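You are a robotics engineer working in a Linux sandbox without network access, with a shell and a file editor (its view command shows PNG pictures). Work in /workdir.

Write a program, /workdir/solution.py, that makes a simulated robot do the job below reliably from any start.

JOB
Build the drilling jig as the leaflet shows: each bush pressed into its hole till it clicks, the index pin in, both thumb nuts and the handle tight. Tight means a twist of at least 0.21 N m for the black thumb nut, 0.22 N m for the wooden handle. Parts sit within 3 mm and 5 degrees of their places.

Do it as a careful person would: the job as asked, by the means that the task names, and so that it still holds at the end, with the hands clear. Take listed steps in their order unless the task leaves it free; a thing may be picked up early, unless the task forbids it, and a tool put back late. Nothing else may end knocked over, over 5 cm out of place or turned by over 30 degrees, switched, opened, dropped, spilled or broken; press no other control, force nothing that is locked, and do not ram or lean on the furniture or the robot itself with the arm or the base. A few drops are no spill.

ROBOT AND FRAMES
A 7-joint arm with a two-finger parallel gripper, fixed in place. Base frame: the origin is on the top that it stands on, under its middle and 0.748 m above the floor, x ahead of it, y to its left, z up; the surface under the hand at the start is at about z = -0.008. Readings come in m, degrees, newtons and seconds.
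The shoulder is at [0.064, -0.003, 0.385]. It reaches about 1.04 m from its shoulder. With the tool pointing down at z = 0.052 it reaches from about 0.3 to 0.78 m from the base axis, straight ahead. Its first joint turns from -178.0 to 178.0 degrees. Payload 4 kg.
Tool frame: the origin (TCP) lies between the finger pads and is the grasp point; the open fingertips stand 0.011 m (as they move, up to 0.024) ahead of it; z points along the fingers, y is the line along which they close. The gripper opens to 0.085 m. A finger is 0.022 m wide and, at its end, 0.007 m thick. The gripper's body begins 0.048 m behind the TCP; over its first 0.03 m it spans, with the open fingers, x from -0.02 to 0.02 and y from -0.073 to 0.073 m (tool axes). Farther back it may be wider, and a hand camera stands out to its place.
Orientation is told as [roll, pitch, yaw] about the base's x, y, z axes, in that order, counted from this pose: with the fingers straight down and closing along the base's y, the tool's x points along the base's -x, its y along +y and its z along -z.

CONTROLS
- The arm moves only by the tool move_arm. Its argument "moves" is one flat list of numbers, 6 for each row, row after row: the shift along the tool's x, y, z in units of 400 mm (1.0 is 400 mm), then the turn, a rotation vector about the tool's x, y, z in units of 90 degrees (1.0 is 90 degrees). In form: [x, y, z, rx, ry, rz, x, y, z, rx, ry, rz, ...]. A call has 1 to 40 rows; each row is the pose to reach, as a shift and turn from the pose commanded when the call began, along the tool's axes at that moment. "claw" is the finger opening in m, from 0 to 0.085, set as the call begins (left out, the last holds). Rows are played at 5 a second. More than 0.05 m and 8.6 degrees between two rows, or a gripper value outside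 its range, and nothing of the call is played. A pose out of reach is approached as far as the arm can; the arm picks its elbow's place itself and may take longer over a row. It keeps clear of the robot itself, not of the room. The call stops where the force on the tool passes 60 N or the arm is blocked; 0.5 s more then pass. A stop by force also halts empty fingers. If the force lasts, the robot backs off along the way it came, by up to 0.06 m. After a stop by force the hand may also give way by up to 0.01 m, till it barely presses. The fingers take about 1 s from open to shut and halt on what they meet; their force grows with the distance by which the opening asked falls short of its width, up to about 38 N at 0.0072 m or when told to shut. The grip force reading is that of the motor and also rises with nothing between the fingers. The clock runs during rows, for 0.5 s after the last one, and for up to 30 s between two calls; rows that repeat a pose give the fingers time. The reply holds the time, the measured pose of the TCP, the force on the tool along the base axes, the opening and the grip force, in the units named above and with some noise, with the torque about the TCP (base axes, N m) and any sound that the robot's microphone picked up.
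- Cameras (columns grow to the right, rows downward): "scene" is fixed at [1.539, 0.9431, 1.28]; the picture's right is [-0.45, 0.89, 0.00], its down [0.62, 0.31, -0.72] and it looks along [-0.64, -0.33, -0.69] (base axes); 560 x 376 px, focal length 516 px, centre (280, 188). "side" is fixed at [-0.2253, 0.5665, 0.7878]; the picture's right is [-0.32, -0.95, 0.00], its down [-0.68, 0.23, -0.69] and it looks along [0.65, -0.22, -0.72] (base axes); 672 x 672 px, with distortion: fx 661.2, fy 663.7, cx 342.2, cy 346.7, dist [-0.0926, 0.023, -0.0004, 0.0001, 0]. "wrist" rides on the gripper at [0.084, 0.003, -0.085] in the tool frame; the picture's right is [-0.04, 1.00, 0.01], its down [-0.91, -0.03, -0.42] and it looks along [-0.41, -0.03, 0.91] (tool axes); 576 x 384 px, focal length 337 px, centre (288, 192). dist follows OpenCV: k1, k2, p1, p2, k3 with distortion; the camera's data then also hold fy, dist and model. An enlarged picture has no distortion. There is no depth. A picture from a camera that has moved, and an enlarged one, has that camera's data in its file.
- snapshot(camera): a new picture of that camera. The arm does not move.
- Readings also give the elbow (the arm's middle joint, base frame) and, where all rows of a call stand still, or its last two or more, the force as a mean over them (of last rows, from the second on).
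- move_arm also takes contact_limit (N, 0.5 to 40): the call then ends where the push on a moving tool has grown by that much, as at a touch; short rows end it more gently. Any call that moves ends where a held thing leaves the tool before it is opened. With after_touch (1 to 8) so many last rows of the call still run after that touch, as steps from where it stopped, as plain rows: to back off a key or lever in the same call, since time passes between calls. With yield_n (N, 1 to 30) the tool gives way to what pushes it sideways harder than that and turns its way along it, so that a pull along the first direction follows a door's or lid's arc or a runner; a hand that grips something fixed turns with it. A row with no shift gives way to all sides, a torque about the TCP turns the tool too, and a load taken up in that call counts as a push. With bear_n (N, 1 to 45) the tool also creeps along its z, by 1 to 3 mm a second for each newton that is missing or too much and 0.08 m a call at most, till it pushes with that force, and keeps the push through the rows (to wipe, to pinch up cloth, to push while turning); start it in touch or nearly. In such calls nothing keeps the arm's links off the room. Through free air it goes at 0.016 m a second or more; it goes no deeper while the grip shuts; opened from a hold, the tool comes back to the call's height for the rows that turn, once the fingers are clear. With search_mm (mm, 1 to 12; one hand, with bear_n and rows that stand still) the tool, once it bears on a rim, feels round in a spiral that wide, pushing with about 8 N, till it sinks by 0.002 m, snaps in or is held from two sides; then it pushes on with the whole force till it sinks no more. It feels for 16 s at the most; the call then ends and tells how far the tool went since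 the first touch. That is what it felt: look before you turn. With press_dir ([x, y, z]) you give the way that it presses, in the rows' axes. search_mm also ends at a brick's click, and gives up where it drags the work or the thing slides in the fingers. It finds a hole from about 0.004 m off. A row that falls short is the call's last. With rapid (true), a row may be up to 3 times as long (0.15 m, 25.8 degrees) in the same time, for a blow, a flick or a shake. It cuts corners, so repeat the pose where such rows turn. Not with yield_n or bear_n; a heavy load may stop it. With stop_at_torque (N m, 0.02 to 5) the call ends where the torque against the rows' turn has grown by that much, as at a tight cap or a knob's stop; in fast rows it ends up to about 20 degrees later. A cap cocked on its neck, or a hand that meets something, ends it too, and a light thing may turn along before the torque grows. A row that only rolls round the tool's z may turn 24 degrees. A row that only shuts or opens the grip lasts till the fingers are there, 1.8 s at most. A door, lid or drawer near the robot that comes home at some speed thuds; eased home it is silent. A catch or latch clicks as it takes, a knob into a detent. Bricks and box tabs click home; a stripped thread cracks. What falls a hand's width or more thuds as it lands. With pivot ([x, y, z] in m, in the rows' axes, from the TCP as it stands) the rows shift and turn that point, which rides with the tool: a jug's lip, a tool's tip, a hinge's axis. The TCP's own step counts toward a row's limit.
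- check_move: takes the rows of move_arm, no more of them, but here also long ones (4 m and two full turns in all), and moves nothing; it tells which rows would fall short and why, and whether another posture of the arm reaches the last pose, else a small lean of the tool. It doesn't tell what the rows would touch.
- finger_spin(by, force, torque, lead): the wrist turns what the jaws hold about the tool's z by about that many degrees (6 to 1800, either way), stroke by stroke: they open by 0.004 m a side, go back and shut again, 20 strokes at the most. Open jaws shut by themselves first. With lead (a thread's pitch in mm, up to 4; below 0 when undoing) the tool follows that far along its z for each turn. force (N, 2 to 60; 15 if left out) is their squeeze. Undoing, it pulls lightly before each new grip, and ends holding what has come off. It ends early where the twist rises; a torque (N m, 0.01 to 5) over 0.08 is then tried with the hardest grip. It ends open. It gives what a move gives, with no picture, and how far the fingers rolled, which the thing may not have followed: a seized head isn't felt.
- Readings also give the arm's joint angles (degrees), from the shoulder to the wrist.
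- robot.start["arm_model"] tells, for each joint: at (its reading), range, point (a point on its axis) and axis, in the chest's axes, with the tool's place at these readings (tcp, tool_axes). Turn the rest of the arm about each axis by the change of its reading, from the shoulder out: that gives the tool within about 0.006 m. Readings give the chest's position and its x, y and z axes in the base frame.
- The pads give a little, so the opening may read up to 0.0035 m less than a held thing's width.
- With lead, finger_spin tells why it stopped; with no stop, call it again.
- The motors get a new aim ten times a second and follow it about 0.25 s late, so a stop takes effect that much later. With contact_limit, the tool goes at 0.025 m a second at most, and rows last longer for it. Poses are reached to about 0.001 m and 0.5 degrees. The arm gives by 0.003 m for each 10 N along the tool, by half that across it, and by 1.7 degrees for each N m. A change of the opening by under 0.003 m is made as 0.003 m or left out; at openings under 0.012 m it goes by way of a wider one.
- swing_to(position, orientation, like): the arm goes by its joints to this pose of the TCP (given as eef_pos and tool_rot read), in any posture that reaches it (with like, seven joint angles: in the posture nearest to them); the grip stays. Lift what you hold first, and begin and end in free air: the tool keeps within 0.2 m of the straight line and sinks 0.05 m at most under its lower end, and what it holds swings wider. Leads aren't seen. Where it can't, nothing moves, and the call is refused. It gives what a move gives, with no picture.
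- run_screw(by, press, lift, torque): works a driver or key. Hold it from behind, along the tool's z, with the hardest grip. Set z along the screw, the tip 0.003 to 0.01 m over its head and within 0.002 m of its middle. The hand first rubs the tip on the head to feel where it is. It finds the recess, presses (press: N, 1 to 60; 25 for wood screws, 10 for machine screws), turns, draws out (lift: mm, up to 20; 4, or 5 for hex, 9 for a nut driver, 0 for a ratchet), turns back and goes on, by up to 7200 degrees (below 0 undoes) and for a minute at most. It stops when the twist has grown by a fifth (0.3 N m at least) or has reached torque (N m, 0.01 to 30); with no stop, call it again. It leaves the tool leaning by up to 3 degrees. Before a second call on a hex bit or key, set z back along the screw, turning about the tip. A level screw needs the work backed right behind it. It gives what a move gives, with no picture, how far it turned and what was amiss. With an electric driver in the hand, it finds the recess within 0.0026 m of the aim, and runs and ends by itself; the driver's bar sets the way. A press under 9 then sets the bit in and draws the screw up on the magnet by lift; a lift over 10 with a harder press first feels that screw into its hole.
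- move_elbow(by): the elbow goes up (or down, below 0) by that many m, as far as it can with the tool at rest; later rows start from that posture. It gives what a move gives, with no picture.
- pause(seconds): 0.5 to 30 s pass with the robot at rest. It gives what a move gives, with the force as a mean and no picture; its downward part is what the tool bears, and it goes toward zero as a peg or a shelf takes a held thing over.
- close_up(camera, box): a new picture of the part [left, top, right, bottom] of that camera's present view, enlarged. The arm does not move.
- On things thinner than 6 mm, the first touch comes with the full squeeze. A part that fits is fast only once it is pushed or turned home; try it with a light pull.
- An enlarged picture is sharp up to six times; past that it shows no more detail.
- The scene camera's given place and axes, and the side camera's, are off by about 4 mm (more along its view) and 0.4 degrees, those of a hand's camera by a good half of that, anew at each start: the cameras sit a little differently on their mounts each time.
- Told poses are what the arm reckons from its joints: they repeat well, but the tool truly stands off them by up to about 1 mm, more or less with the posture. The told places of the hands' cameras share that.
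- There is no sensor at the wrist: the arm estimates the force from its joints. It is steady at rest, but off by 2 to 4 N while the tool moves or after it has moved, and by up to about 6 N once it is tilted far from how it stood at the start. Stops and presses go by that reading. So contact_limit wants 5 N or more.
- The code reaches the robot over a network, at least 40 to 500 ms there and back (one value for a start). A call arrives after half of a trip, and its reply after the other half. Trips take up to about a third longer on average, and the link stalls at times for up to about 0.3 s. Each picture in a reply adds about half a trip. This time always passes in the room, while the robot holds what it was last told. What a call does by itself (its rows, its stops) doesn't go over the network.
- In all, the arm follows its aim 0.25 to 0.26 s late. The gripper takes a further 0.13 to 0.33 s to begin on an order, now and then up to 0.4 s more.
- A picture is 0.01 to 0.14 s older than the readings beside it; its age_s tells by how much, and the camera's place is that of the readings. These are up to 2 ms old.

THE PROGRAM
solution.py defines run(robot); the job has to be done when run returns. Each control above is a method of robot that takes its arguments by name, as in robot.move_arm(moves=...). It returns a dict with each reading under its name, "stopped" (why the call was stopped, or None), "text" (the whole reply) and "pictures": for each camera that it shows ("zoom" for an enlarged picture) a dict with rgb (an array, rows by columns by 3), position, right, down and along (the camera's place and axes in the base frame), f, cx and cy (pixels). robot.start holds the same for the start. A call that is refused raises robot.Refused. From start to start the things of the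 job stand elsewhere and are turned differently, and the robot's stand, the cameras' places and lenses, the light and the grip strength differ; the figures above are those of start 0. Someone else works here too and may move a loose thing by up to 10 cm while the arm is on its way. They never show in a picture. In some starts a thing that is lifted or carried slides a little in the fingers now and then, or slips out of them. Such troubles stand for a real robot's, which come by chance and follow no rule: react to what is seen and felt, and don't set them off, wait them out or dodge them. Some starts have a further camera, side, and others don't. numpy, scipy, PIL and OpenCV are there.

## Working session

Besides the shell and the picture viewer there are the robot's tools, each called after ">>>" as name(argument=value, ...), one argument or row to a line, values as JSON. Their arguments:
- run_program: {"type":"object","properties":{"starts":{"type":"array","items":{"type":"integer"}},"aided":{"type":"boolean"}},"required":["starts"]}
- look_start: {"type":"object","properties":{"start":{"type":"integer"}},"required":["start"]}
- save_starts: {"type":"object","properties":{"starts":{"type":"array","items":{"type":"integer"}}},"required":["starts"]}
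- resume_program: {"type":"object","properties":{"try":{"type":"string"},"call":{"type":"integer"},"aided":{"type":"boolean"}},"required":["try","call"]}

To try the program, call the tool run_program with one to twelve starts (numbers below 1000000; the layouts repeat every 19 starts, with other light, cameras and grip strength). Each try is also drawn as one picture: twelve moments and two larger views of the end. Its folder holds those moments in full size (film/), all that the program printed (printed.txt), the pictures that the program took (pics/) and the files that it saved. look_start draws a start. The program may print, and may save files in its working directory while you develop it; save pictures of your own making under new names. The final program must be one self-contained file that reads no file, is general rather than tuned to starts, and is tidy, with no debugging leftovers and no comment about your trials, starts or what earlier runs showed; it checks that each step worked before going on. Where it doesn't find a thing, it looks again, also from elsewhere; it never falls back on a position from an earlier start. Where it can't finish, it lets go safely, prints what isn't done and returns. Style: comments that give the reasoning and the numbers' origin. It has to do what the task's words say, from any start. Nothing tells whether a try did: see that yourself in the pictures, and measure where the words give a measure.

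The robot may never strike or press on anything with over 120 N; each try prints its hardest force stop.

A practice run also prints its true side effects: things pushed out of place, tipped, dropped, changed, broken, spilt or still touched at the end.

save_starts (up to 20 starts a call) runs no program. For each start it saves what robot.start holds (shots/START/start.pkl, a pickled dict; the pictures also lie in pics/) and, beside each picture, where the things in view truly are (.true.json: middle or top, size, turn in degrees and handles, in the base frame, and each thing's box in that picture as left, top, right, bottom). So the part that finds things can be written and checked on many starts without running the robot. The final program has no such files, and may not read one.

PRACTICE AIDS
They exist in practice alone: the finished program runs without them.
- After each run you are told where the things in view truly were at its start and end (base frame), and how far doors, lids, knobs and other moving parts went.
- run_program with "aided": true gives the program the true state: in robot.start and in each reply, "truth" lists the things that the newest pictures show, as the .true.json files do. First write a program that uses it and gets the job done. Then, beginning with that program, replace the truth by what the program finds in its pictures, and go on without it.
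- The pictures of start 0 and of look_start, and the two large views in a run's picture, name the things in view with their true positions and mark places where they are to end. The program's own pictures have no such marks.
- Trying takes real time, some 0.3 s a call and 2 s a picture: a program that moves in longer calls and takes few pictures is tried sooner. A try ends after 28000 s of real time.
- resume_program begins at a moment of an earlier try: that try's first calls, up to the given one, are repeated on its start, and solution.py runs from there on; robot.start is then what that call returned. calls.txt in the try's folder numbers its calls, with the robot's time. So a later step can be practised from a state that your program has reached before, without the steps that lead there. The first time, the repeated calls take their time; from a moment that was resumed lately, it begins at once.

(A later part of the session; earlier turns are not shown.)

```bash
cd /workdir && cat src/80_job.py
```

```text
# ---------------------------------------------------------------------------
# The job.
# ---------------------------------------------------------------------------

TRIES = 10  # for each step
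PRESS = 54.0  # N; a push fit takes up to 45 N, and the arm stops by itself at 60 N
TORQUE = 0.4  # N m; nearly twice what counts as tight, since the reading is rough
SEATED = 1.5 * MM  # half of what the job allows
UPRIGHT_REACH = 0.7  # from the shoulder; the task gives 0.716 m


class Job:
    def __init__(self, robot):
        self.arm = Arm(robot)
        self.bench = Bench(self.arm)
        self.hand = Hand(self.bench)
        self.seats = []

    def build(self):
        bench = self.bench
        self.persist(bench.calibrate)
        bench.search([LEAFLET, PLATE])
        self.persist(bench.feel_table)
        self.seats = seats_for(self.persist(bench.read_leaflet))
        bench.search([seat.kind for seat in self.seats] + [BLOCK], rounds=[0])
        for seat in self.seats:
            self.persist(self.assemble, seat)

    def persist(self, step, *arguments):
        """Does a step, and after a setback again from the state that this has left."""
        for _ in range(TRIES - 1):
            try:
                return step(*arguments)
            except Setback as setback:
                print(f"Trying again: {setback}.")
        return step(*arguments)

    def assemble(self, seat):
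        """Puts a part in its seat, makes it fast, and feels that it is home."""
        if not seat.filled:
            self.fetch(seat)
            self.insert(seat)
        proud = self.feel(seat)
        if proud > 2 * SEATED + THREAD * seat.screwed:
            self.check_upright(seat)
        if seat.screwed and not seat.fast:
            self.tighten(seat, proud)
            proud = self.feel(seat)
        elif seat.kind in (GOLD, SILVER) or proud > SEATED / 2 and not seat.screwed:
            proud = self.press(seat)
        if proud > SEATED:
            seat.fast = False
            raise Setback(f"{seat.name} stands {proud / MM:.1f} mm too high")
        self.note(seat, filled=True, done=True)

    def note(self, seat, filled, done=False):
        seat.filled, seat.done = filled, done
        self.bench.jig = jig_shape(self.seats)

    def fetch(self, seat):
        """Gets a part for the seat into the hand. One that has gone astray is sought first."""
        if self.arm.load:
            self.hand.put_down(seat)
        if seat.screwed:
            self.bring_within_reach()
        self.bench.search([s.kind for s in self.seats if s.kind is seat.kind and not s.filled], [1])
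        for _ in range(4):  # a part that is upside down takes three grips
            if self.hand.take(self.bench.the(seat.kind), seat):
                return
            self.hand.put_down(seat)
        raise Setback(f"no grip suits {seat.name}")

    def aim(self, seat):
        """Measures the jig round a seat from where the hand is, and returns the seat's pose."""
        plate = self.bench.the(PLATE)
        point = apply(plate.T, np.r_[origin(seat.T)[:2], PLATE_TOP])
        self.bench.check(plate, self.arm.picture(point, 0.06 if seat.in_hole else 0.15))
        return plate.T @ seat.T

    def insert(self, seat):
        """Lowers the held part into its hole or over its stud, and lets it go."""
        arm, bench, hand = self.arm, self.bench, self.hand
        hand.check_hold()
        for _ in range(3):  # again if the part has slid on the way
            bench.go(hand.seat_ways(seat, arm.load.T), seat.kind.grip_width + LET_GO)
            if hand.check_hold() < 3 * MM:
                break
        # The rim guides a part in from about 1 mm off, though it may stop the first push.
        # The least sure is where the part sits along the pads, so that is tried farthest.
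        for nudge in 1.1 * MM * np.array([(0, 0), (1, 0), (-1, 0), (0, 1), (0, -1), (2, 0), (-2, 0)]):
            mouth = self.aim(seat)[2, 3] - seat.T[2, 3] + seat.mouth
            ends = hand.seat_ways(seat, arm.load.T)[:, -1]
            end = ends[np.argmax((axes_of(ends) * axes_of(arm.T)).sum((1, 2)))]
            end = shifted(end, nudge @ [np.cross(end[:3, 1], UP), end[:3, 1]])
            arm.settle(shifted(end, UP * (mouth - (end @ arm.load.T)[2, 3] + 3.5 * MM)))
            depth = self.lower(seat, end, mouth)
            if depth > seat.sure_depth or (arm.T - end)[2, 3] < 1 * MM:
                hand.let_go()
                return self.note(seat, filled=True)
            touch = arm.T
            bench.rise()
            hand.check_hold()
            depth = mouth - (touch @ arm.load.T)[2, 3]
            hand.correct_hold(depth - np.clip(depth, -0.5 * MM, 1 * MM))
        raise Setback(f"{seat.name} does not go in")

    def lower(self, seat, end, mouth):
        """Pushes toward end as long as that gains depth, and returns the depth reached.

        After the first touch it pushes twice as hard, so that a chamfer can shift the arm.
        """
        arm, depth = self.arm, -np.inf
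        for limit in [TOUCH] + [2 * TOUCH] * 4:
            arrived = arm.shift(UP * (end - arm.T)[2, 3], CREEP, limit)
            before, depth = depth, mouth - (arm.T @ arm.load.T)[2, 3]
            if arrived or depth < before + 0.15 * MM or depth > seat.sure_depth and seat.screwed:
                break
        return depth

    def height_felt(self, seat):
        """How far the fingertips are above the top of a part that is home."""
        top = self.bench.table + seat.T[2, 3] + seat.kind.shape.height
        return tip_height(self.arm.T, self.arm.width) - top

    def feel(self, seat):
        """Touches the part from above, astride of a stud that stands out of it."""
        arm, top = self.arm, UP * seat.kind.shape.height
        point = apply(self.bench.the(PLATE).T @ seat.T, top)
        astride = seat.kind in (FENCE, SPACER)
        self.bench.hover(point, (45 if astride else 25) * MM, astride * 14 * MM)
        arm.shift(apply(self.aim(seat), top) - point)
        if arm.shift(-UP * (self.height_felt(seat) + 6 * MM), CREEP, TOUCH):
            self.note(seat, filled=False)
            raise Setback(f"{seat.name} is not there")
        return self.height_felt(seat)

    def check_upright(self, seat):
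        """Makes sure that what was felt too high at a seat is not a part that has fallen over."""
        spot = apply(self.bench.the(PLATE).T, np.r_[origin(seat.T)[:2], seat.floor])
        self.bench.view(spot, 0.22, (20, 30, 10, -15))
        self.note(seat, filled=False)
        found = self.bench.note_part(spot, seat.kind)
        if found and tilt_of(found.T) > 45 * DEG:
            raise Setback(f"{seat.name} has fallen over")
        self.bench.forget(found)
        self.note(seat, filled=True)
        self.feel(seat)

    def press(self, seat):
        """Pushes on in steps of about 6 N (the arm gives 1 mm for 2 N) until the part clicks."""
        arm, needs_click = self.arm, seat.kind in (GOLD, SILVER)
        arm.sounds = ""
        for _ in range(25):
            left = (PRESS if seat.in_hole else 20) - arm.force[2]
            if left < 2 or "snap" in arm.sounds or not arm.shift(-UP * min(3, left / 3) * MM, CREEP):
                break
        arm.call("pause", seconds=0.5)
        seat.fast |= "snap" in arm.sounds
        arm.shift(UP * (arm.force[2] / 2 + 4) * MM, 0.04)
        arm.shift(-UP * 15 * MM, CREEP, TOUCH)
        if needs_click and not seat.fast:
            raise Setback(f"{seat.name} did not click")
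        return self.height_felt(seat)

    def tighten(self, seat, proud):
        """Spins a nut or the handle down with the tool upright, centred anew every two turns."""
        arm, kind = self.arm, seat.kind
        centre = apply(self.bench.the(PLATE).T @ seat.T, UP * kind.grip_at)
        tools, _ = pinches(centre, kind.grip_depth, kind.grip_width, circle(12), [0])
        tool = tools[self.bench.go(descents(tools, 45 * MM, 0), kind.grip_width + 12 * MM)]
        tool = shifted(tool, apply(self.aim(seat), UP * kind.grip_at) - centre)
        for _ in range(7):
            arm.move(pose(origin(tool) + UP * max(proud, 0), axes_of(arm.T)), 0.025, TOUCH)
            reply = arm.call("finger_spin", by=720, force=15, torque=TORQUE, lead=PITCH / MM)
            proud -= reply["fingers rolled"] / 360 * PITCH
            if "torque asked" in arm.stopped:
                seat.fast = True
                return
        raise Setback(f"{seat.name} does not get tight")

    def bring_within_reach(self):
        """Draws the jig nearer by its fence, no more than it takes to stand over every stud."""
        arm, bench, plate = self.arm, self.bench, self.bench.the(PLATE)

        def farthest_stud(T):
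            return norm((apply(T, np.pad(STUDS, ((0, 0), (0, 1))) * MM) - SHOULDER)[:, :2]).max()

        if farthest_stud(plate.T) < UPRIGHT_REACH + 8 * MM:
            return
        bench.inspect(plate)
        room, body = Room(bench.table, bench.solids(plate)), load_balls(PLATE, pose())[:, :3]

        def cost(x):  # in shares of the 5 cm and 30 degrees that count as out of place
            there = apply(slid(plate.T, x, origin(plate.T)), body)
            return max(norm(x[:3]) / 0.05, abs(x[3]) / (30 * DEG)) + (room.solid_gap(there, 0) < 5 * MM)

        steps = np.arange(-0.09, 0.091, 0.006)
        moves = [x for x in grid(steps, steps, [0], np.linspace(-24, 24, 9) * DEG)
                 if -6 * MM < farthest_stud(slid(plate.T, x, origin(plate.T))) - UPRIGHT_REACH < 0]
        if not moves:
            raise Setback("the jig is too far off")
        move, pivot = min(moves, key=cost), origin(plate.T)
        fence = next(seat for seat in self.seats if seat.kind is FENCE)
        centre = apply(plate.T @ fence.T, (0.03, 0, FENCE.grip_at))  # beside the middle stud
        tools, leans = pinches(centre, FENCE.grip_depth, FENCE.grip_width,
                               bearing(plate.T[:, 0]) + circle(2), range(-40, 41, 5))
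        ways = descents(tools, 45 * MM, 0)
        tool = tools[bench.go(ways, FENCE.grip_width + 12 * MM, 2 * leans)]
        arm.move(shifted(tool, apply(self.aim(fence), (0.03, 0, FENCE.grip_at)) - centre), 0.02, TOUCH)
        arm.set_opening(0)
        gripped = inverse(arm.T) @ plate.T
        arm.move(slid(arm.T, move, pivot), 0.012, 30)  # the jig slides at 5 to 10 N
        plate.T = pose(np.r_[origin(arm.T @ gripped)[:2], plate.T[2, 3]],
                       turn(UP, bearing((arm.T @ gripped)[:, 0])))
        self.hand.let_go()
        if farthest_stud(bench.inspect(plate).T) > UPRIGHT_REACH + 8 * MM:
            raise Setback("the jig is still too far off")

    def finish(self):
        """Lets go safely, takes the hand clear and tells what is not done."""
        for _ in range(3):
            with suppress(Setback):
                if self.arm.load:
                    self.hand.put_down()
        with suppress(Setback):
            self.bench.rise()
            self.arm.shift(UP * 0.05)
        left = [seat.name for seat in self.seats if not seat.done]
        if left or not self.seats:
            print(f"Not done: {', '.join(left) or 'all of the jig'}.")
        else:
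            print("The jig is built.")


def run(robot):
    job = Job(robot)
    try:
        job.build()
    except (Setback, Missing) as reason:
        print(f"Giving up: {reason}.")
    job.finish()
```

```bash
cd /workdir && cat src/30_shapes.py src/35_grips.py
```

```text
# ---------------------------------------------------------------------------
# What the things look like. Sizes are in mm here, measured in enlarged pictures. A shape's
# origin is the middle of its underside as it sits in the finished jig.
# ---------------------------------------------------------------------------

EDGE_PIECE = 1.5 * MM  # edges are kept as points and tangents so far apart


def block_of(x, y, low, high, at=(0, 0), is_round=False):
    return Solid(pose(np.array([*at, (low + high) / 2]) * MM),
                 (x / 2 * MM, y / 2 * MM, (high - low) / 2 * MM), is_round)


def placed(solids, T):
    return [Solid(T @ s.T, s.half, s.is_round) for s in solids]


def ring_edges(centre, radius):
    angles = circle(max(8, int(2 * np.pi * radius / EDGE_PIECE)))
    return centre + heading(angles) * radius, heading(angles + np.pi / 2)


def line_edges(a, b, spacing=EDGE_PIECE):
    n = max(1, int(norm(b - a) / spacing))
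    return a + (b - a) * ((np.arange(n) + 0.5) / n)[:, None], np.tile(unit(b - a), (n, 1))


def moved_edges(T, points, tangents):
    return apply(T, points), tangents @ axes_of(T).T


def joined(edges):
    return tuple(np.concatenate(part) for part in zip(*edges))


class Turned:
    """A solid of revolution, given by its section (radius, height) from the bottom bore up."""

    def __init__(self, section, solids):
        self.section, self.solids = np.array(section) * MM, solids
        self.radius, self.height = self.section.max(0)

    def edges(self, eye):
        """Points and tangents of the rims and outlines seen from eye, all in its own frame."""
        start, end = self.section, np.roll(self.section, -1, 0)
        normals = unit((end - start)[:, ::-1] * [1, -1])
        # An end face counts as turned away while it is so flat to the eye that it only mirrors.
        glancing = 0.15 * norm(eye) * (normals[:, 0] == 0)
        levels = (normals * start).sum(1) - normals[:, 1] * eye[2] + glancing
        found = []
        for k, (radius, z) in enumerate(start):
            if radius > 0:
                points, tangents = ring_edges(UP * z, radius)
                outward = points[:, :2] @ eye[:2] / radius
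                before, after = (normals[j, 0] * outward > levels[j] for j in (k - 1, k))
                sharp = normals[k - 1] @ normals[k] < 0.5
                shows = before | after if sharp else before ^ after
                found.append((points[shows], tangents[shows]))
            span = normals[k, 0] * norm(eye[:2])
            if abs(levels[k]) < abs(span) and k < len(start) - 1:
                for side in (-1, 1):
                    out = heading(bearing(eye) + side * np.arccos(levels[k] / span))
                    found.append(line_edges(out * radius + UP * z,
                                            out * end[k, 0] + UP * end[k, 1]))
        points, tangents = joined(found)
        sight = points + unit(eye - points) * np.geomspace(0.4 * MM, self.height, 24)[:, None, None]
        shows = ~self.contains(sight).any(0)
        return points[shows], tangents[shows]

    def contains(self, points):
        r, z = norm(points[..., :2]), points[..., 2]
        outer = np.interp(z, self.section[1:-1, 1], self.section[1:-1, 0], left=0, right=0)
        return (r < outer - 0.1 * MM) & (r > self.section[-1, 0] + 0.1 * MM)


class Flat:
    """A thing with flat faces.

    Each of edges is ((points, tangents), normal, normal) and shows when one of these two
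    faces does. Each of sides is (pose at rest, a, b): in that pose a long edge runs level
    along x from a to b, and the thing can be found by it.
    """

    def __init__(self, edges, solids, sides, least_facing=0.1):
        self.points, self.tangents = joined([edge[0] for edge in edges])
        self.normals = np.concatenate([np.tile(e[1:], (len(e[0][0]), 1, 1)) for e in edges])
        self.solids, self.sides, self.least_facing = solids, sides, least_facing
        self.radius, _, self.height = solids[0].corners().max(0)

    def edges(self, eye):
        sight = (eye - self.points) / norm(eye - origin(self.solids[0].T))
        shows = (self.normals @ sight[..., None] > self.least_facing).any((1, 2))
        return self.points[shows], self.tangents[shows]


class Assembly:
    """Shapes that are fast to one another, as (shape, pose), and solids that lie on them."""

    def __init__(self, members, covers):
        self.members, self.covers = members, covers
        self.radius, self.height = members[0][0].radius, members[0][0].height
        self.solids = self.solids_without(None)

    def solids_without(self, member):
        return self.covers + [solid for m in self.members if m is not member
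                              for solid in placed(m[0].solids, m[1])]

    def edges(self, eye):
        found = []
        for member in self.members:
            shape, T = member
            points, tangents = moved_edges(T, *shape.edges(apply(inverse(T), eye)))
            shows = ~behind(self.solids_without(member), points, eye)
            found.append((points[shows], tangents[shows]))
        return joined(found)


def board(length, width, height, rests, holes=(), bore=0, pieces=(4, 4, 4)):
    """A board that may rest on so many of these: its face, its long side, its end."""
    body, edges, sides = block_of(length, width, 0, height), [], []
    for k in range(3):
        along, a, b = np.roll(np.eye(3), k, 0)
        for faces in itertools.product((a, -a), (b, -b)):
            ends = origin(body.T) + (sum(faces) + [-along, along]) * body.half
            edges.append((line_edges(*ends, pieces[k] * MM), *faces))
    for hole, (z, face) in itertools.product(holes, ((0, -UP), (height, UP))):
        edges.append((ring_edges(np.array([*hole, z]) * MM, bore / 2 * MM), face, face))
    for R in (np.eye(3), turn(EX, np.pi / 2), np.roll(np.eye(3), 1, 1))[:rests]:
        x, y, z = np.abs(R) @ body.half
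        rest = pose(UP * z, R) @ inverse(body.T)
        sides += [(rest, *np.array([(-x, edge, 2 * z), (x, edge, 2 * z)])) for edge in (-y, y)]
    return Flat(edges, [body], sides)


def bush(bore):
    return Turned([(bore / 2, 0), (5.93, 0), (5.93, 16), (8.97, 16), (8.97, 28), (bore / 2, 28)],
                  [block_of(12, 12, 0, 16, is_round=True), block_of(18, 18, 16, 28, is_round=True)])


def open_fingers():
    """The edges that the hand camera sees on the open fingers, in the tool's frame."""
    lines = np.array([((-11, 0.07, -6), (-11, 0.07, -34)), ((-6, 0, 0), (6, 0, 0)),
                      ((11, 2, -3.3), (11, 5.5, -3.3)), ((11, 1.47, -5), (11, 1.47, -34)),
                      ((11, 6.6, -14), (11, 6.6, -34)), ((11, 2.5, -37.3), (11, 6, -37.3))])
    lines = lines * MM + [0, FULL_OPENING / 2, fingertip(FULL_OPENING)]
    return Flat([(line_edges(*line * [1, side, 1], 0.8 * MM), EX, EX)
                 for line in lines for side in (-1, 1)], [block_of(22, 100, 0, 11)], [])


PLATE_TOP, STUD_TOP = 24 * MM, 62 * MM
HOLES = [(-112 + 32 * k, -35) for k in range(8)]
STUDS = [(-85, 35), (0, 35), (85, 35)]
STUD = Turned([(0, 0), (4, 0), (4, 37), (3.1, 37.9), (3.1, 38), (0, 38)],
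              [block_of(8, 8, 0, 38, is_round=True)])

# The leaflet's page is 420 x 300 mm and leans back by 30 degrees on a foot and two struts.
# In the page's frame x runs to the right and y up from the middle of its lower edge. Its
# "from above" panel draws the finished jig about this point, at this scale.
PAGE = pose(UP * 4 * MM, turn(EX, 60 * DEG))
DRAWING_AT, DRAWING_SCALE = np.array([100, 44.5]), 0.525


def leaflet():
    drawn = [(DRAWING_AT + np.multiply(at, DRAWING_SCALE), np.multiply(size, DRAWING_SCALE))
             for at, size in (((0, 0), (280, 130)), (STUDS[1], (250, 36)))]
    edges, sides = [], []
    for at, size in [((0, 150), (420, 300))] + drawn:
        square = np.array([(-1, -1, 0), (1, -1, 0), (1, 1, 0), (-1, 1, 0)]) / 2
        c = apply(PAGE, (square * [*size, 0] + [*at, 0]) * MM)
        edges += [(line_edges(c[k - 1], c[k], size[0] / 40 * MM), z_axis(PAGE), z_axis(PAGE))
                  for k in range(4)]
        sides += [(pose(), c[0], c[1]), (pose(), c[3], c[2])]
    stand = [block_of(424, 192, 0, 5, (0, 99)), block_of(270, 90, 0, 150, (0, 140))]
    page = placed([block_of(424, 304, -6, 1, (0, 150))], PAGE)
    return Flat(edges, page + stand, sides[:4], 0.3)  # edge on, any straight line would pass for it


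@dataclass(eq=False)
class Kind:
    name: str
    shape: object
    colour: str = ""
    grip_at: float = 0.0  # height of the middle of the band that the pads take it by
    grip_width: float = 0.0
    grip_depth: float = 0.0  # how far the fingertips go past that middle
    rests: tuple = ()  # the tilts of its axis at which it can lie, the usual one first
    max_lean: float = 0.0  # of the tool against the part's axis, when it is fitted


def part_kind(name, shape, colour, grip, rests, max_lean):
    return Kind(name, shape, colour, *np.array(grip) * MM, np.array(rests) * DEG, max_lean * DEG)


PEG_RESTS = 90, 79.4, 0, 180  # on its side, the shank's end may be in the air or on the table
GOLD = part_kind("gold bush", bush(7.6), "gold", (23, 18, 7.5), PEG_RESTS, 55)
SILVER = part_kind("silver bush", bush(4.7), "grey", (23, 18, 7.5), PEG_RESTS, 55)
PIN = part_kind("index pin", Turned(
    [(0, 0), (4.6, 0), (5.93, 1.7), (5.93, 18), (8.94, 18), (8.94, 39), (7.7, 40), (0, 40)],
    [block_of(12, 12, 0, 18, is_round=True), block_of(18, 18, 18, 40, is_round=True)]),
    "red", (30, 18, 11), PEG_RESTS, 55)
SPACER = part_kind("spacer", Turned(
    [(4.5, 0), (13, 0), (13, 8), (4.5, 8)], [block_of(26, 26, 0, 8, is_round=True)]),
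    "grey", (4, 26, 3), (0, 90), 40)
NUT = part_kind("thumb nut", Turned(
    [(4.2, 0), (9, 0), (9, 6), (14.7, 6), (14.7, 18), (4.2, 18)],
    [block_of(30, 30, 0, 18, is_round=True)]),
    "black", (12, 29.5, 7), (0, 90, 46.5, 180), 50)
HANDLE = part_kind("handle", Turned(
    [(4.2, 0), (11.9, 0), (11.9, 22), (13.8, 30), (19.9, 40), (19.9, 54.2), (16.3, 58.2), (8.2, 62),
     (0, 62)],
    [block_of(26, 26, 0, 30, is_round=True), block_of(40, 40, 30, 62, is_round=True)]),
    "wood", (47, 40, 9), (78.7, 0, 151, 180), 55)
# Any batten has long edges, so the fence's count for less than its ends and holes.
FENCE = part_kind("fence", board(250, 36, 18, 2, [(x, 0) for x, _ in STUDS], 9.2, (10, 3, 3)),
                  "wood", (9, 36, 7), (0,), 30)
PLATE = Kind("jig plate", board(280, 130, 24, 1, HOLES, 12.2))
BLOCK = Kind("drilled block", board(164, 94, 22, 3), colour="wood")
LEAFLET = Kind("leaflet", leaflet())
TURNED_KINDS = (GOLD, SILVER, PIN, SPACER, NUT, HANDLE)
FLAT_KINDS = (LEAFLET, PLATE, FENCE, BLOCK)


def middle(kind, T):
    return origin(T) + z_axis(T) * kind.shape.height / 2


def at_rest(kind, tilt, yaw, spot):
    """The pose of a part that has its middle over spot and its lowest point level with it."""
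    T = pose(spot, turn(UP, yaw) @ turn(EY, tilt)) @ pose(-UP * kind.shape.height / 2)
    return shifted(T, UP * (spot[2] - underside(kind, T)))


def underside(kind, T):
    """The height of a thing's lowest point."""
    if kind in TURNED_KINDS:
        return T[2, 3] + (kind.shape.section @ [-np.sin(tilt_of(T)), T[2, 2]]).min()
    return apply(T, kind.shape.solids[-1].corners())[:, 2].min()


def tilt_of(T):
    return np.arccos(np.clip(T[..., 2, 2], -1, 1))


THREAD, PITCH = 7.5 * MM, 1.25 * MM  # a nut that is just put on has six turns of M8 to go


@dataclass(eq=False)
class Seat:
    """The place of a part in the jig. Poses and heights are in the plate's frame."""
    kind: Kind
    name: str
    T: np.ndarray
    filled: bool = False  # a part has been put there
    fast: bool = False  # it has clicked, or taken the torque
    done: bool = False  # and it was felt at its height

    def __post_init__(self):
        self.in_hole, self.screwed = self.kind in (GOLD, SILVER, PIN), self.kind in (NUT, HANDLE)
        self.mouth = PLATE_TOP if self.in_hole else STUD_TOP  # where the part begins to go in
        self.sure_depth = (3 if self.kind is NUT else 7) * MM  # a nut meets the thread at 4.5 mm
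        self.floor = np.clip(self.T[2, 3], PLATE_TOP, PLATE_TOP + FENCE.shape.height)  # beside it


def seats_for(hole_kinds):
    """All seats in the order of the leaflet's steps, with the heights of their undersides."""
    def seat(kind, where, at, height):
        return Seat(kind, f"the {kind.name} {where}", pose(np.r_[at, height] * MM))

    outer = {"on the left stud": STUDS[0], "on the right stud": STUDS[2]}
    return [*(seat(kind, f"in hole {k + 1}", at, height)
              for kind, height in ((GOLD, 8), (SILVER, 8), (PIN, 6))
              for k, at in enumerate(HOLES) if hole_kinds[k] is kind),
            seat(FENCE, "on the studs", STUDS[1], 24),
            *(seat(SPACER, where, at, 42) for where, at in outer.items()),
            *(seat(NUT, where, at, 50) for where, at in outer.items()),
            seat(HANDLE, "on the middle stud", STUDS[1], 42)]


def jig_shape(seats):
    """The plate with its studs and the parts put on it. Those on studs have play."""
    members = [(PLATE.shape, pose())] + [(STUD, pose(np.r_[at, 24] * MM)) for at in STUDS]
    covers = []
    for seat in seats:
        if seat.in_hole and seat.done:
            members.append((seat.kind.shape, seat.T))
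        elif seat.filled:
            covers += placed(seat.kind.shape.solids, seat.T)
    return Assembly(members, covers)


# ---------------------------------------------------------------------------
# Grips. A hold is the pose of a part in the tool's frame.
# ---------------------------------------------------------------------------

TIP_GAP = 1.5 * MM  # kept under the fingertips: the tool stands up to 1 mm off its reading


def pinches(centre, depth, width, headings, leans):
    """Tool poses that pinch level across centre, and their leans.

    The tool leans about the line of the pinch, by each of leans (degrees) toward each of
    the headings. The pads' lowest corners are depth below the centre, and the centre is in
    the middle of what the pads cover at its height.
    """
    towards, lean = (a.ravel() for a in np.meshgrid(headings, np.multiply(leans, DEG)))
    R = turn(UP, towards) @ turn(EY, -lean) @ TOOL_DOWN
    ahead, lean = heading(towards) * np.copysign(1, lean)[:, None], np.abs(lean) + 1e-6
    back = depth * np.tan(lean)
    front = np.minimum((depth + 0.1 * MM) / np.tan(lean), 2 * PAD_HALF_WIDTH / np.cos(lean) - back)
    tip = (centre + ahead * (PAD_HALF_WIDTH * np.cos(lean) - (front - back) / 2)[:, None]
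           + UP * (PAD_HALF_WIDTH * np.sin(lean) - depth)[:, None])
    return pose(tip - R[..., 2] * fingertip(width), R), lean


def holds_of(kind, T, across, aside):
    """The holds in which a part at rest can be taken across its y (by its band) or its z."""
    height = kind.shape.height
    band, width = (kind.grip_at, kind.grip_width) if across == 1 else (height / 2, height)
    centre = apply(T, UP * band) + np.cross(T[:3, across], UP) * aside
    depth = min(kind.grip_depth, centre[2] - underside(kind, T) - TIP_GAP)
    headings = bearing(T[:3, across]) + np.array([-90, 90]) * DEG
    return inverse(pinches(centre, depth, width, headings, range(-60, 61, 5))[0]) @ T, width


def squared(kind, hold):
    """The hold once the pads have turned a flat-sided part square to them."""
    band, side = apply(hold, UP * kind.grip_at), hold[:3, 1]
    return pose(band * [1, 0, 1], turn_onto(side, EY * np.sign(side[1]))) @ pose(-band) @ hold


def lean_of(T):
    return np.pi - tilt_of(T)


def kept_above(tools, opening, floor):
    """The tool poses, raised as far as it takes to keep the fingers off a floor."""
    return shifted(tools, UP * (floor + TIP_GAP - tip_height(tools, opening)).clip(0)[..., None])


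def descents(tools, *heights):
    """Ways that lead straight down through these heights above the tool poses."""
    return np.stack([shifted(tools, UP * np.expand_dims(height, -1)) for height in heights], -3)
```

```bash
cd /workdir && cat src/40_vision.py
```

```text
# ---------------------------------------------------------------------------
# Seeing. Things are found and measured by their edges, which hold in any light; colour
# only tells apart the kinds of one shape.
# ---------------------------------------------------------------------------

DIRECTIONS = 12  # edges are sorted into so many directions


def sample(image, uv):
    """The image at pixel positions uv, interpolated."""
    flat = uv.reshape(len(uv), -1, 2).astype(np.float32)
    values = cv2.remap(image, flat, None, cv2.INTER_LINEAR, borderMode=cv2.BORDER_REPLICATE)
    return values.reshape(uv.shape[:-1] + image.shape[2:])


class Picture:
    """A picture without distortion. T is the camera's pose (right, down, along)."""

    def __init__(self, rgb, T, f, centre):
        self.rgb, self.T, self.f, self.centre = rgb.astype(np.float32), T, f, np.array(centre)
        self.size = np.array(rgb.shape[1::-1])
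        self.covered = np.zeros(rgb.shape[:2], np.uint8)  # where the hand is in the way
        self._maps, self._windows = None, {}
        fine = self.rgb - cv2.GaussianBlur(self.rgb, (0, 0), 1.5)
        self.grain = max(0.5, float(np.median(norm(fine))))

    @property
    def eye(self):
        return origin(self.T)

    def depth(self, points):
        return np.maximum((points - self.eye) @ z_axis(self.T), 1e-3)

    def pixel_size(self, point):
        return self.depth(point) / self.f

    def project(self, points):
        across = (points - self.eye) @ self.T[:3, :2]
        return self.centre + self.f * across / self.depth(points)[..., None]

    def on_level(self, uv, z):
        ray = (uv - self.centre) / self.f @ self.T[:3, :2].T + z_axis(self.T)
        return self.eye + ray * ((z - self.eye[2]) / np.minimum(ray[..., 2], -1e-3))[..., None]

    def pixels(self, uv):
        """Row and column indices for uv, and which of them are in plain view."""
        whole = np.rint(uv).astype(int)
        inside = whole.clip(2, self.size - 3)
        index = inside[..., 1], inside[..., 0]
        return index, (inside == whole).all(-1) & (self.covered[index] == 0)

    def shows(self, points):
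        return self.pixels(self.project(points))[1]

    def cover_hand(self, T, opening):
        for side in (-1, 1):
            self.fill(self.covered, apply(T, finger_corners(opening) * [1, side, 1]))
        balls = hand_balls(opening)
        for centre, radius in zip(ball_centres(T, balls), balls[:, 3]):
            if 10 * MM < radius < self.depth(centre) - 10 * MM:
                rim = heading(circle(12)) @ turn_onto(UP, unit(self.eye - centre)).T
                self.fill(self.covered, centre + rim * radius * 1.1)

    def fill(self, mask, points):
        """Marks in mask what the hull of the points covers."""
        a, b = np.triu_indices(len(points))
        points = np.linspace(points[a], points[b], 8).reshape(-1, 3)
        points = points[self.depth(points) > 0.02]
        if len(points):
            hull = cv2.convexHull(np.rint(self.project(points)).astype(np.int32))
            cv2.fillConvexPoly(mask, hull, 1)

    def reduced(self, point, pixel_size):
        """This picture with pixels of about that size at the point."""
        k = max(1, int(round(pixel_size / self.pixel_size(point))))
        w, h = self.size // k

        def shrink(image):
            return cv2.resize(image[:h * k, :w * k], (w, h), interpolation=cv2.INTER_AREA)

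        small = Picture(shrink(self.rgb), self.T, self.f / k, (self.centre + 0.5) / k - 0.5)
        small.covered = shrink(self.covered)
        return small

    def from_above(self, level, pixel_size):
        """This picture as if taken straight down, with pixels of that size on the level."""
        height = self.eye[2] - level
        corners = self.on_level(self.size * [(0, 0), (0, 1), (1, 0), (1, 1)], level) - self.eye
        low, high = np.sort(corners.clip(-1.4 * height, 1.4 * height), 0)[[0, -1]]
        x, y = np.meshgrid(np.arange(low[0], high[0], pixel_size),
                           np.arange(high[1], low[1], -pixel_size))
        ground = self.eye + np.stack([x, y, np.full_like(x, -height)], -1)
        source = self.reduced(self.on_level(self.size / 2, level), pixel_size * 0.7)
        top = Picture(sample(source.rgb, source.project(ground)), pose(self.eye, turn(EX, np.pi)),
                      height / pixel_size, np.array([-low[0], high[1]]) / pixel_size)
        top.covered, top.grain = np.uint8(~self.shows(ground)), source.grain
        return top

    def normals(self, points, tangents):
        along = unit(self.project(points + tangents * 0.1 * MM) - self.project(points))
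        return along[..., ::-1] * [1, -1]

    def edge_maps(self):
        """For each direction a map that is near 1 on and beside the edges that run so.

        An edge is a slope that is much steeper than the slope round it, which leaves out
        soft shadows and the gleam on round metal.
        """
        if self._maps is None:
            patch = grid(range(-5, 6), range(-5, 6), [0]).reshape(11, 11, 3)
            slopes = []
            for angle in circle(DIRECTIONS) / 2:
                across, along = patch @ heading(angle), patch @ heading(angle + np.pi / 2)
                fine, wide = (across * np.exp(-(across / width) ** 2 / 2 - along ** 2 / 8)
                              for width in (0.8, 2.2))
                fine, wide = (cv2.filter2D(self.rgb, -1, k / (k * across).sum()) for k in (fine, wide))
                slopes.append(np.minimum(norm(fine), 2 * norm(fine - wide)))
            steepest = cv2.dilate(np.max(slopes, 0), np.ones((3, 3), np.uint8)) + 1e-3
            self._maps = np.stack([np.minimum(1, 3.5 * cv2.GaussianBlur(
                self.clarity(slope) * (slope / steepest) ** 8, (0, 0), 1.5)) for slope in slopes])
        return self._maps

    def clarity(self, slope):
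        """How far a slope stands out from the grain, from 0 to 1."""
        return slope ** 3 / (slope ** 3 + (0.6 + 0.55 * self.grain) ** 3)

    def directions(self, points, tangents):
        angles = bearing(self.normals(points, tangents))
        return np.rint(angles / np.pi * DIRECTIONS).astype(int) % DIRECTIONS

    def best_offset(self, points, tangents, offsets):
        """Of these offsets in space, the one that lays the most of these edges on seen ones."""
        index, seen = self.pixels(self.project(points + offsets[:, None]))
        gain = (self.edge_maps()[(self.directions(points, tangents), *index)] - 0.3) * seen
        return gain.sum(1).max(), offsets[gain.sum(1).argmax()]

    def best_shift(self, points, tangents, span):
        """Likewise for every other shift in the picture within span pixels, which is quicker."""
        if span not in self._windows:
            gain = (self.edge_maps() - 0.3) * (self.covered == 0)
            self._windows[span] = np.lib.stride_tricks.sliding_window_view(
                np.pad(gain, ((0,), (span,), (span,))), (2 * span + 1,) * 2, (1, 2))[..., ::2, ::2]
        index = self.directions(points, tangents), *self.pixels(self.project(points))[0]
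        evidence = np.tensordot(self.lengths(points, tangents), self._windows[span][index], 1)
        _, most, _, at = cv2.minMaxLoc(evidence)
        return most, 2 * np.array(at) - span

    def lengths(self, points, tangents):
        """How much of each piece of edge is left after foreshortening."""
        return norm(np.cross(tangents, unit(points - self.eye))).astype(np.float32)

    def nearest_edges(self, points, tangents, reach):
        """The edge next to each point, sought across it: its place, normal and weight."""
        uv, normals = self.project(points), self.normals(points, tangents)
        reach = max(2.0, reach / self.pixel_size(points.mean(0)))
        steps = np.arange(-np.ceil(reach) - 6, np.ceil(reach) + 6.1, 0.5)
        strips = (uv[:, None, None] + normals[:, None, None] * steps[:, None, None]
                  + (normals[:, ::-1] * [1, -1])[:, None, None] * np.arange(-2.5, 3)[:, None])
        profiles = sample(self.rgb, strips).mean(2)
        fine, wide = (2 * ndimage.gaussian_filter1d(profiles, width, 1, order=1, mode="nearest")
                      for width in (1.6, 4.4))
        slope = np.minimum(1.3 * norm(fine), 2 * norm(fine - wide))
        crest = (slope >= np.roll(slope, 1, 1)) & (slope > np.roll(slope, -1, 1))
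        clarity = self.clarity(slope)
        merit = (crest * clarity * slope ** 0.5 * np.exp(-(steps / reach) ** 2)
                 * (np.abs(steps) <= reach))
        rows, best = np.arange(len(uv)), merit.argmax(1).clip(1, len(steps) - 2)
        a, b, c = (slope[rows, best + k] for k in (-1, 0, 1))
        offset = steps[best] + 0.25 * ((c - a) / np.maximum(2 * b - a - c, 1e-6)).clip(-1, 1)
        weight = clarity[rows, best] * (merit[rows, best] > 0)
        return uv + normals * offset[:, None], normals, weight


def seen_edges(picture, shape, T, screens):
    """The shape's edges, in its own frame, that the picture should show with it at T."""
    points, tangents = shape.edges(apply(inverse(T), picture.eye))
    there = apply(T, points)
    shows = picture.shows(there) & ~behind(screens, there, picture.eye)
    return points[shows], tangents[shows]


def share_in_view(picture, shape, T, screens):
    facing = shape.edges(apply(inverse(T), picture.eye))[0]
    return len(seen_edges(picture, shape, T, screens)[0]) / max(len(facing), 30)


def fit(picture, shape, place, spreads, reaches, screens=()):
    """Finds the numbers x for which the shape, at the pose place(x), lies on its edges.

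    spreads are the expected sizes of x. Each round seeks the edges within the next of
    reaches. Returns x and the share of the edges in view that were found where they belong.
    """
    spreads = np.array(spreads)
    x = np.zeros(len(spreads))
    for reach in reaches:
        points, tangents = seen_edges(picture, shape, place(x), screens)
        if len(points) < 8:
            return x, 0.0
        there, along = moved_edges(place(x), points, tangents)
        uv, normals, clarity = picture.nearest_edges(there, along, reach)
        slack = max(0.5, reach / 4 / picture.pixel_size(there.mean(0)))

        def misses(x):
            return ((picture.project(apply(place(x), points)) - uv) * normals).sum(1) / slack

        for _ in range(5):  # Gauss-Newton steps that give little weight to stray edges
            miss = misses(x)
            slopes = np.stack([misses(x + step) - miss for step in np.diag(spreads) / 100], 1) * 100
            weighted = slopes.T * clarity / (1 + miss ** 2) / 4
            x = x - spreads * np.linalg.solve(weighted @ slopes + np.eye(len(x)),
                                              weighted @ miss + x / spreads)
    found = clarity * (np.abs(misses(x)) < 2)
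    # Straight lines are everywhere, so the edges must be found whichever way they run.
    weights = (normals @ heading(circle(DIRECTIONS) / 2)[:, :2].T) ** 4 + 0.003
    return x, float(min(found.mean(), (found @ weights / weights.sum(0)).min() + 0.15))


def slid(T, x, about):
    """T shifted by x[:3] and turned by x[3] about the vertical through a point."""
    return pose(about + x[:3], turn(UP, x[3])) @ pose(-about) @ T


def refine(picture, shape, T, reach, screens=(), rise=0.3 * MM, sway=0.01 * DEG):
    """The pose near T at which a thing fits the picture, and how well it fits.

    Its height is in doubt by rise and its tilt by sway, which is little for a thing at rest.
    """
    centre = UP * shape.height / 2

    def place(x):
        return slid(T, x, apply(T, centre)) @ pose(centre, turn(EY, x[4])) @ pose(-centre)

    x, share = fit(picture, shape, place, [reach, reach, rise, reach / shape.radius, sway],
                   np.geomspace(reach, 0.8 * MM, 4), screens)
    return place(x), share


def refine_aslant(picture, shape, T):
    """Likewise for a bar that has fallen on other things, and so may slope and roll."""
    body = shape.solids[0].T
    sight, guesses = unit(picture.eye - origin(T @ body)), []
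    for pitch, roll in grid(range(-16, 17, 4), (-24, -12, 0, 12, 24)) * DEG:
        R = turn(unit(np.cross(sight, T[:3, 0])), pitch) @ axes_of(T) @ turn(EX, roll)
        turned = pose(origin(T @ body), R) @ inverse(body)
        offsets = grid(range(-39, 40, 3), range(-24, 25, 8)) * MM @ [R[:, 0], sight]
        edges = moved_edges(turned, *shape.edges(apply(inverse(turned), picture.eye)))
        evidence, offset = picture.best_offset(*edges, offsets)
        guesses.append((evidence, shifted(turned, offset)))
    start = best_of(guesses)
    x, share = fit(picture, shape, lambda x: start @ small_pose(x), [5 * MM] * 3 + [4 * DEG] * 3,
                   np.geomspace(4, 0.8, 5) * MM)
    return start @ small_pose(x), share


def track(picture, shape, T, span, screens, rise):
    """As refine, for a thing that may be as far as span from T."""
    centre, steps = apply(T, UP * shape.height / 2), np.linspace(-span, span, 17)
    coarse = picture.reduced(centre, span / 12)
    edges, guesses = seen_edges(picture, shape, T, screens), []
    for angle in np.linspace(-1, 1, 7) * min(span / shape.radius, 10 * DEG):
        turned = slid(T, np.r_[0, 0, 0, angle], centre)
        evidence, offset = coarse.best_offset(*moved_edges(turned, *edges), grid(steps, steps, [0]))
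        guesses.append((evidence, shifted(turned, offset)))
    # The gleam on bright metal can outdo its outline at first sight, so T itself is tried too.
    return max(refine(picture, shape, best_of(guesses), max(span / 4, 1.6 * MM), screens, rise),
               refine(picture, shape, T, 1.2 * MM, screens, rise), key=lambda result: result[1])


def track_in_hand(picture, tool, kind, T):
    """Likewise for a held part at T in the tool's frame. It can slide and swivel on the pads.

    One picture tells these apart only weakly, so the larger a change is, the more edges it
    has to gain to be believed.
    """
    pivot, steps = tool @ pose(apply(T, UP * kind.grip_at)), np.arange(-7.5, 7.6, 0.5) * MM
    coarse = picture.reduced(origin(pivot), 0.3 * MM)

    def guess(swivel):
        turned = pivot @ pose(axes=turn(EY, swivel)) @ inverse(pivot) @ tool @ T
        edges = moved_edges(turned, *seen_edges(picture, kind.shape, turned, ()))
        evidence, slide = coarse.best_offset(*edges, grid(steps, [0], steps) @ axes_of(tool).T)
        return evidence, shifted(turned, slide)

    def fitted(start, swivel, margin):
        def place(x):
            return pivot @ small_pose(x) @ inverse(pivot) @ start

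        spreads = np.r_[np.array([1, 0.3, 1]) * MM, np.array([0.1, swivel, 0.1]) * DEG]
        x, share = fit(picture, kind.shape, place, spreads, np.geomspace(1.3, 0.5, 4) * MM)
        margin += 0.6 * norm(z_axis(place(x) - tool @ T))
        return share - margin, (inverse(tool) @ place(x), share)

    guesses = [guess(s * DEG) for s in np.linspace(-1, 1, 21) * (10 if kind is FENCE else 30)]
    unturned, little_turned = guesses[10][1], best_of(guesses[8:13])
    return best_of([fitted(tool @ T, 0.2, 0), fitted(unturned, 0.2, 0.05),
                    fitted(little_turned, 2, 0.09), fitted(best_of(guesses), 2, 0.09)])


def camera_error(picture, tool):
    """How the hand camera truly sits against its told pose, from where it sees the fingers.

    The task gives that error as a good half of 4 mm (more along the view) and 0.4 degrees.
    """
    fingers, across = open_fingers(), np.arange(-6, 6.1, 0.6) * MM
    offsets = grid(across, across, across[::2] * 1.7) @ axes_of(picture.T).T
    offset = picture.best_offset(*moved_edges(tool, fingers.points, fingers.tangents), offsets)[1]
    rough = inverse(picture.T) @ shifted(picture.T, -offset)

    def place(x):
        return picture.T @ inverse(picture.T @ rough @ small_pose(x)) @ tool

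    x, share = fit(picture, fingers, place, [2 * MM] * 3 + [0.15 * DEG] * 3, [0.8 * MM] * 3)
    return rough @ small_pose(x), share


def colours_of(picture, kind, T):
    """The colour names that suit the thing at T. Ratios of channels outlast the lighting."""
    if isinstance(kind.shape, Turned):
        centre = apply(T, UP * kind.grip_at)
        across = turn_onto(UP, unit(picture.eye - centre))
        points = centre + heading(circle(24)) @ across.T * kind.grip_width * 0.3
    else:
        points = apply(T, np.linspace(-EX, EX, 40) * kind.shape.radius + UP * kind.shape.height / 2)
    points = points[picture.shows(points)]
    if not len(points):
        return {""}
    r, g, b = sample(picture.rgb, picture.project(points)).T + 1
    white = np.percentile(picture.rgb[::4, ::4, 1], 90)
    g_r, b_g, b_r, light = np.median([g / r, b / g, b / r, g / white], 1)
    tests = {"red": g_r < 0.58, "gold": g_r > 0.6 and b_g < 0.66 and b_r < 0.65,
             "wood": 0.6 < g_r < 1 and 0.45 < b_g < 0.88 and b_r < 0.8,
             "grey": b_r > 0.75 and light > 0.4, "black": b_r > 0.75 and light < 0.65}
    return {name for name, holds in tests.items() if holds} | {""}


def straight_edges(picture):
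    """The longest straight edges in the picture, as pairs of pixel positions."""
    detector = cv2.createLineSegmentDetector(quant=1.0)
    found = [detector.detect(picture.rgb[..., k].astype(np.uint8))[0] for k in (0, 2)]
    ends = np.concatenate([np.zeros((0, 2, 2))]
                          + [f.reshape(-1, 2, 2) for f in found if f is not None])
    ends = ends[picture.pixels(ends.mean(1))[1]]
    return ends[np.argsort(-norm(ends[:, 0] - ends[:, 1]))[:70]]


def find_flat(picture, kind, shape, level, screens, aslant):
    """Seeks a flat thing: each straight edge is tried as one of its long sides.

    Returns its pose, the share of its edges that show, and the share that is in view.
    """
    guesses, lines = [], straight_edges(picture)
    for (rest, start, end), ends in itertools.product(kind.shape.sides, [*lines, *lines[:, ::-1]]):
        a, b = picture.on_level(ends, level + start[2])
        length, seen_length = norm(end - start), norm(b - a)
        if not 0.25 * length < seen_length < length + 20 * MM or norm(a - SHOULDER) > 1.3:
            continue
        T = pose((a + b) / 2, turn(UP, bearing(b - a))) @ pose(-(start + end) / 2) @ rest
        points, tangents = moved_edges(T, *kind.shape.edges(apply(inverse(T), picture.eye)))
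        play = abs(length - seen_length) / 2 + 4 * MM
        slides = np.arange(-play, play, 4 * MM)[:, None] * unit(b - a)
        evidence, slide = picture.best_offset(points[::2], tangents[::2], slides)
        guesses.append((evidence, shifted(T, slide)))
    results = [(None, 0.0, 0.0)]
    for evidence, T in sorted(guesses, key=lambda guess: -guess[0])[:6]:
        if evidence > 5 and kind.colour in colours_of(picture, kind, T):
            T, share = refine(picture, shape, T, 6 * MM, screens, rise=4 * MM)
            if aslant:
                T, share = refine_aslant(picture, shape, T)
            results.append((T, share, share_in_view(picture, shape, T, screens)))
    return max(results, key=lambda result: (result[1] - 0.4) * result[2])


def find_spots(picture, level, known):
    """Places where something small stands out from its ground, and how much, plainest first.

    A wide median filter keeps long edges and soft shadows but wipes out small things.
    """
    pixel = 1.4 * MM
    top = picture.from_above(level + 9 * MM, pixel)
    ground = cv2.medianBlur(top.rgb.astype(np.uint8), int(0.04 / pixel) * 2 + 1)
    taken = cv2.dilate(top.covered, np.ones((11, 11), np.uint8))
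    for solid in known:
        top.fill(taken, Solid(solid.T, np.array(solid.half) + 3 * MM).corners())
    contrast = np.minimum(norm(cv2.GaussianBlur(top.rgb, (0, 0), 0.8) - ground), 60)
    edges = top.edge_maps().max(0)
    salience = np.sqrt(cv2.GaussianBlur(contrast * (1 - taken), (0, 0), 6 * MM / pixel)
                       * cv2.GaussianBlur(edges * (1 - taken), (0, 0), 9 * MM / pixel))
    peaks = (salience == ndimage.maximum_filter(salience, int(0.03 / pixel))) & (salience > 1)
    rows, columns = np.nonzero(peaks & (taken == 0))
    spots = top.on_level(np.stack([columns, rows], -1), level + 9 * MM) - UP * 9 * MM
    return sorted(zip(spots, salience[rows, columns]), key=lambda spot: -spot[1])


def identify(picture, spot, kinds, screens, propped=False):
    """Which turned part rests near spot, and how: (kind, pose, share of its edges found).

    A part that is propped against something may have any tilt.
    """
    picture = picture.reduced(spot, 0.27 * MM)

    def guess(kind, tilt, yaw):
        T = at_rest(kind, tilt, yaw, spot)
        edges = moved_edges(T, *kind.shape.edges(apply(inverse(T), picture.eye)))
        span = 8 * MM + max(kind.shape.radius, kind.shape.height / 3)
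        evidence, shift = picture.best_shift(*edges, int(span / picture.pixel_size(spot)))
        centre = middle(kind, T)
        moved = picture.on_level(picture.project(centre) + shift, centre[2])
        return evidence, kind, shifted(T, moved - centre)

    guesses = []
    for kind in kinds:
        for tilt in np.arange(12, 180, 12) * DEG if propped else kind.rests:
            yaws = circle(max(1, round((72 if kind is HANDLE else 40) * np.sin(tilt))))
            ring = [guess(kind, tilt, yaw) for yaw in yaws]
            evidence = np.array([g[0] for g in ring])
            peaks = evidence == ndimage.maximum_filter1d(evidence, 3, mode="wrap")
            guesses += itertools.compress(ring, peaks)
    guesses.sort(key=lambda g: -g[0])
    suiting = (g for g in guesses[:70] if g[1].colour in colours_of(picture, *g[1:]))
    results = [(0.0, (None, None, 0.0))]
    for rank, (_, kind, T) in enumerate(itertools.islice(suiting, 8)):
        if propped:
            T = refine(picture, kind.shape, T, kind.shape.radius / 4, screens, 3 * MM, 8 * DEG)[0]
        T, share = refine(picture, kind.shape, T, 1.6 * MM, screens)
        in_doubt = max(share, best_of(results)[2]) < 0.92
        if in_doubt and (rank < 3 or share > 0.55):  # it may have caught on a gleam
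            T, share = track(picture, kind.shape, T, 3 * MM, screens, 0.3 * MM)
        edges = moved_edges(T, *seen_edges(picture, kind.shape, T, screens))
        if (share_in_view(picture, kind.shape, T, screens) > 0.6
                and kind.colour in colours_of(picture, kind, T)):
            results.append(((share - 0.4) * picture.lengths(*edges).sum(), (kind, T, share)))
    return best_of(results)
```

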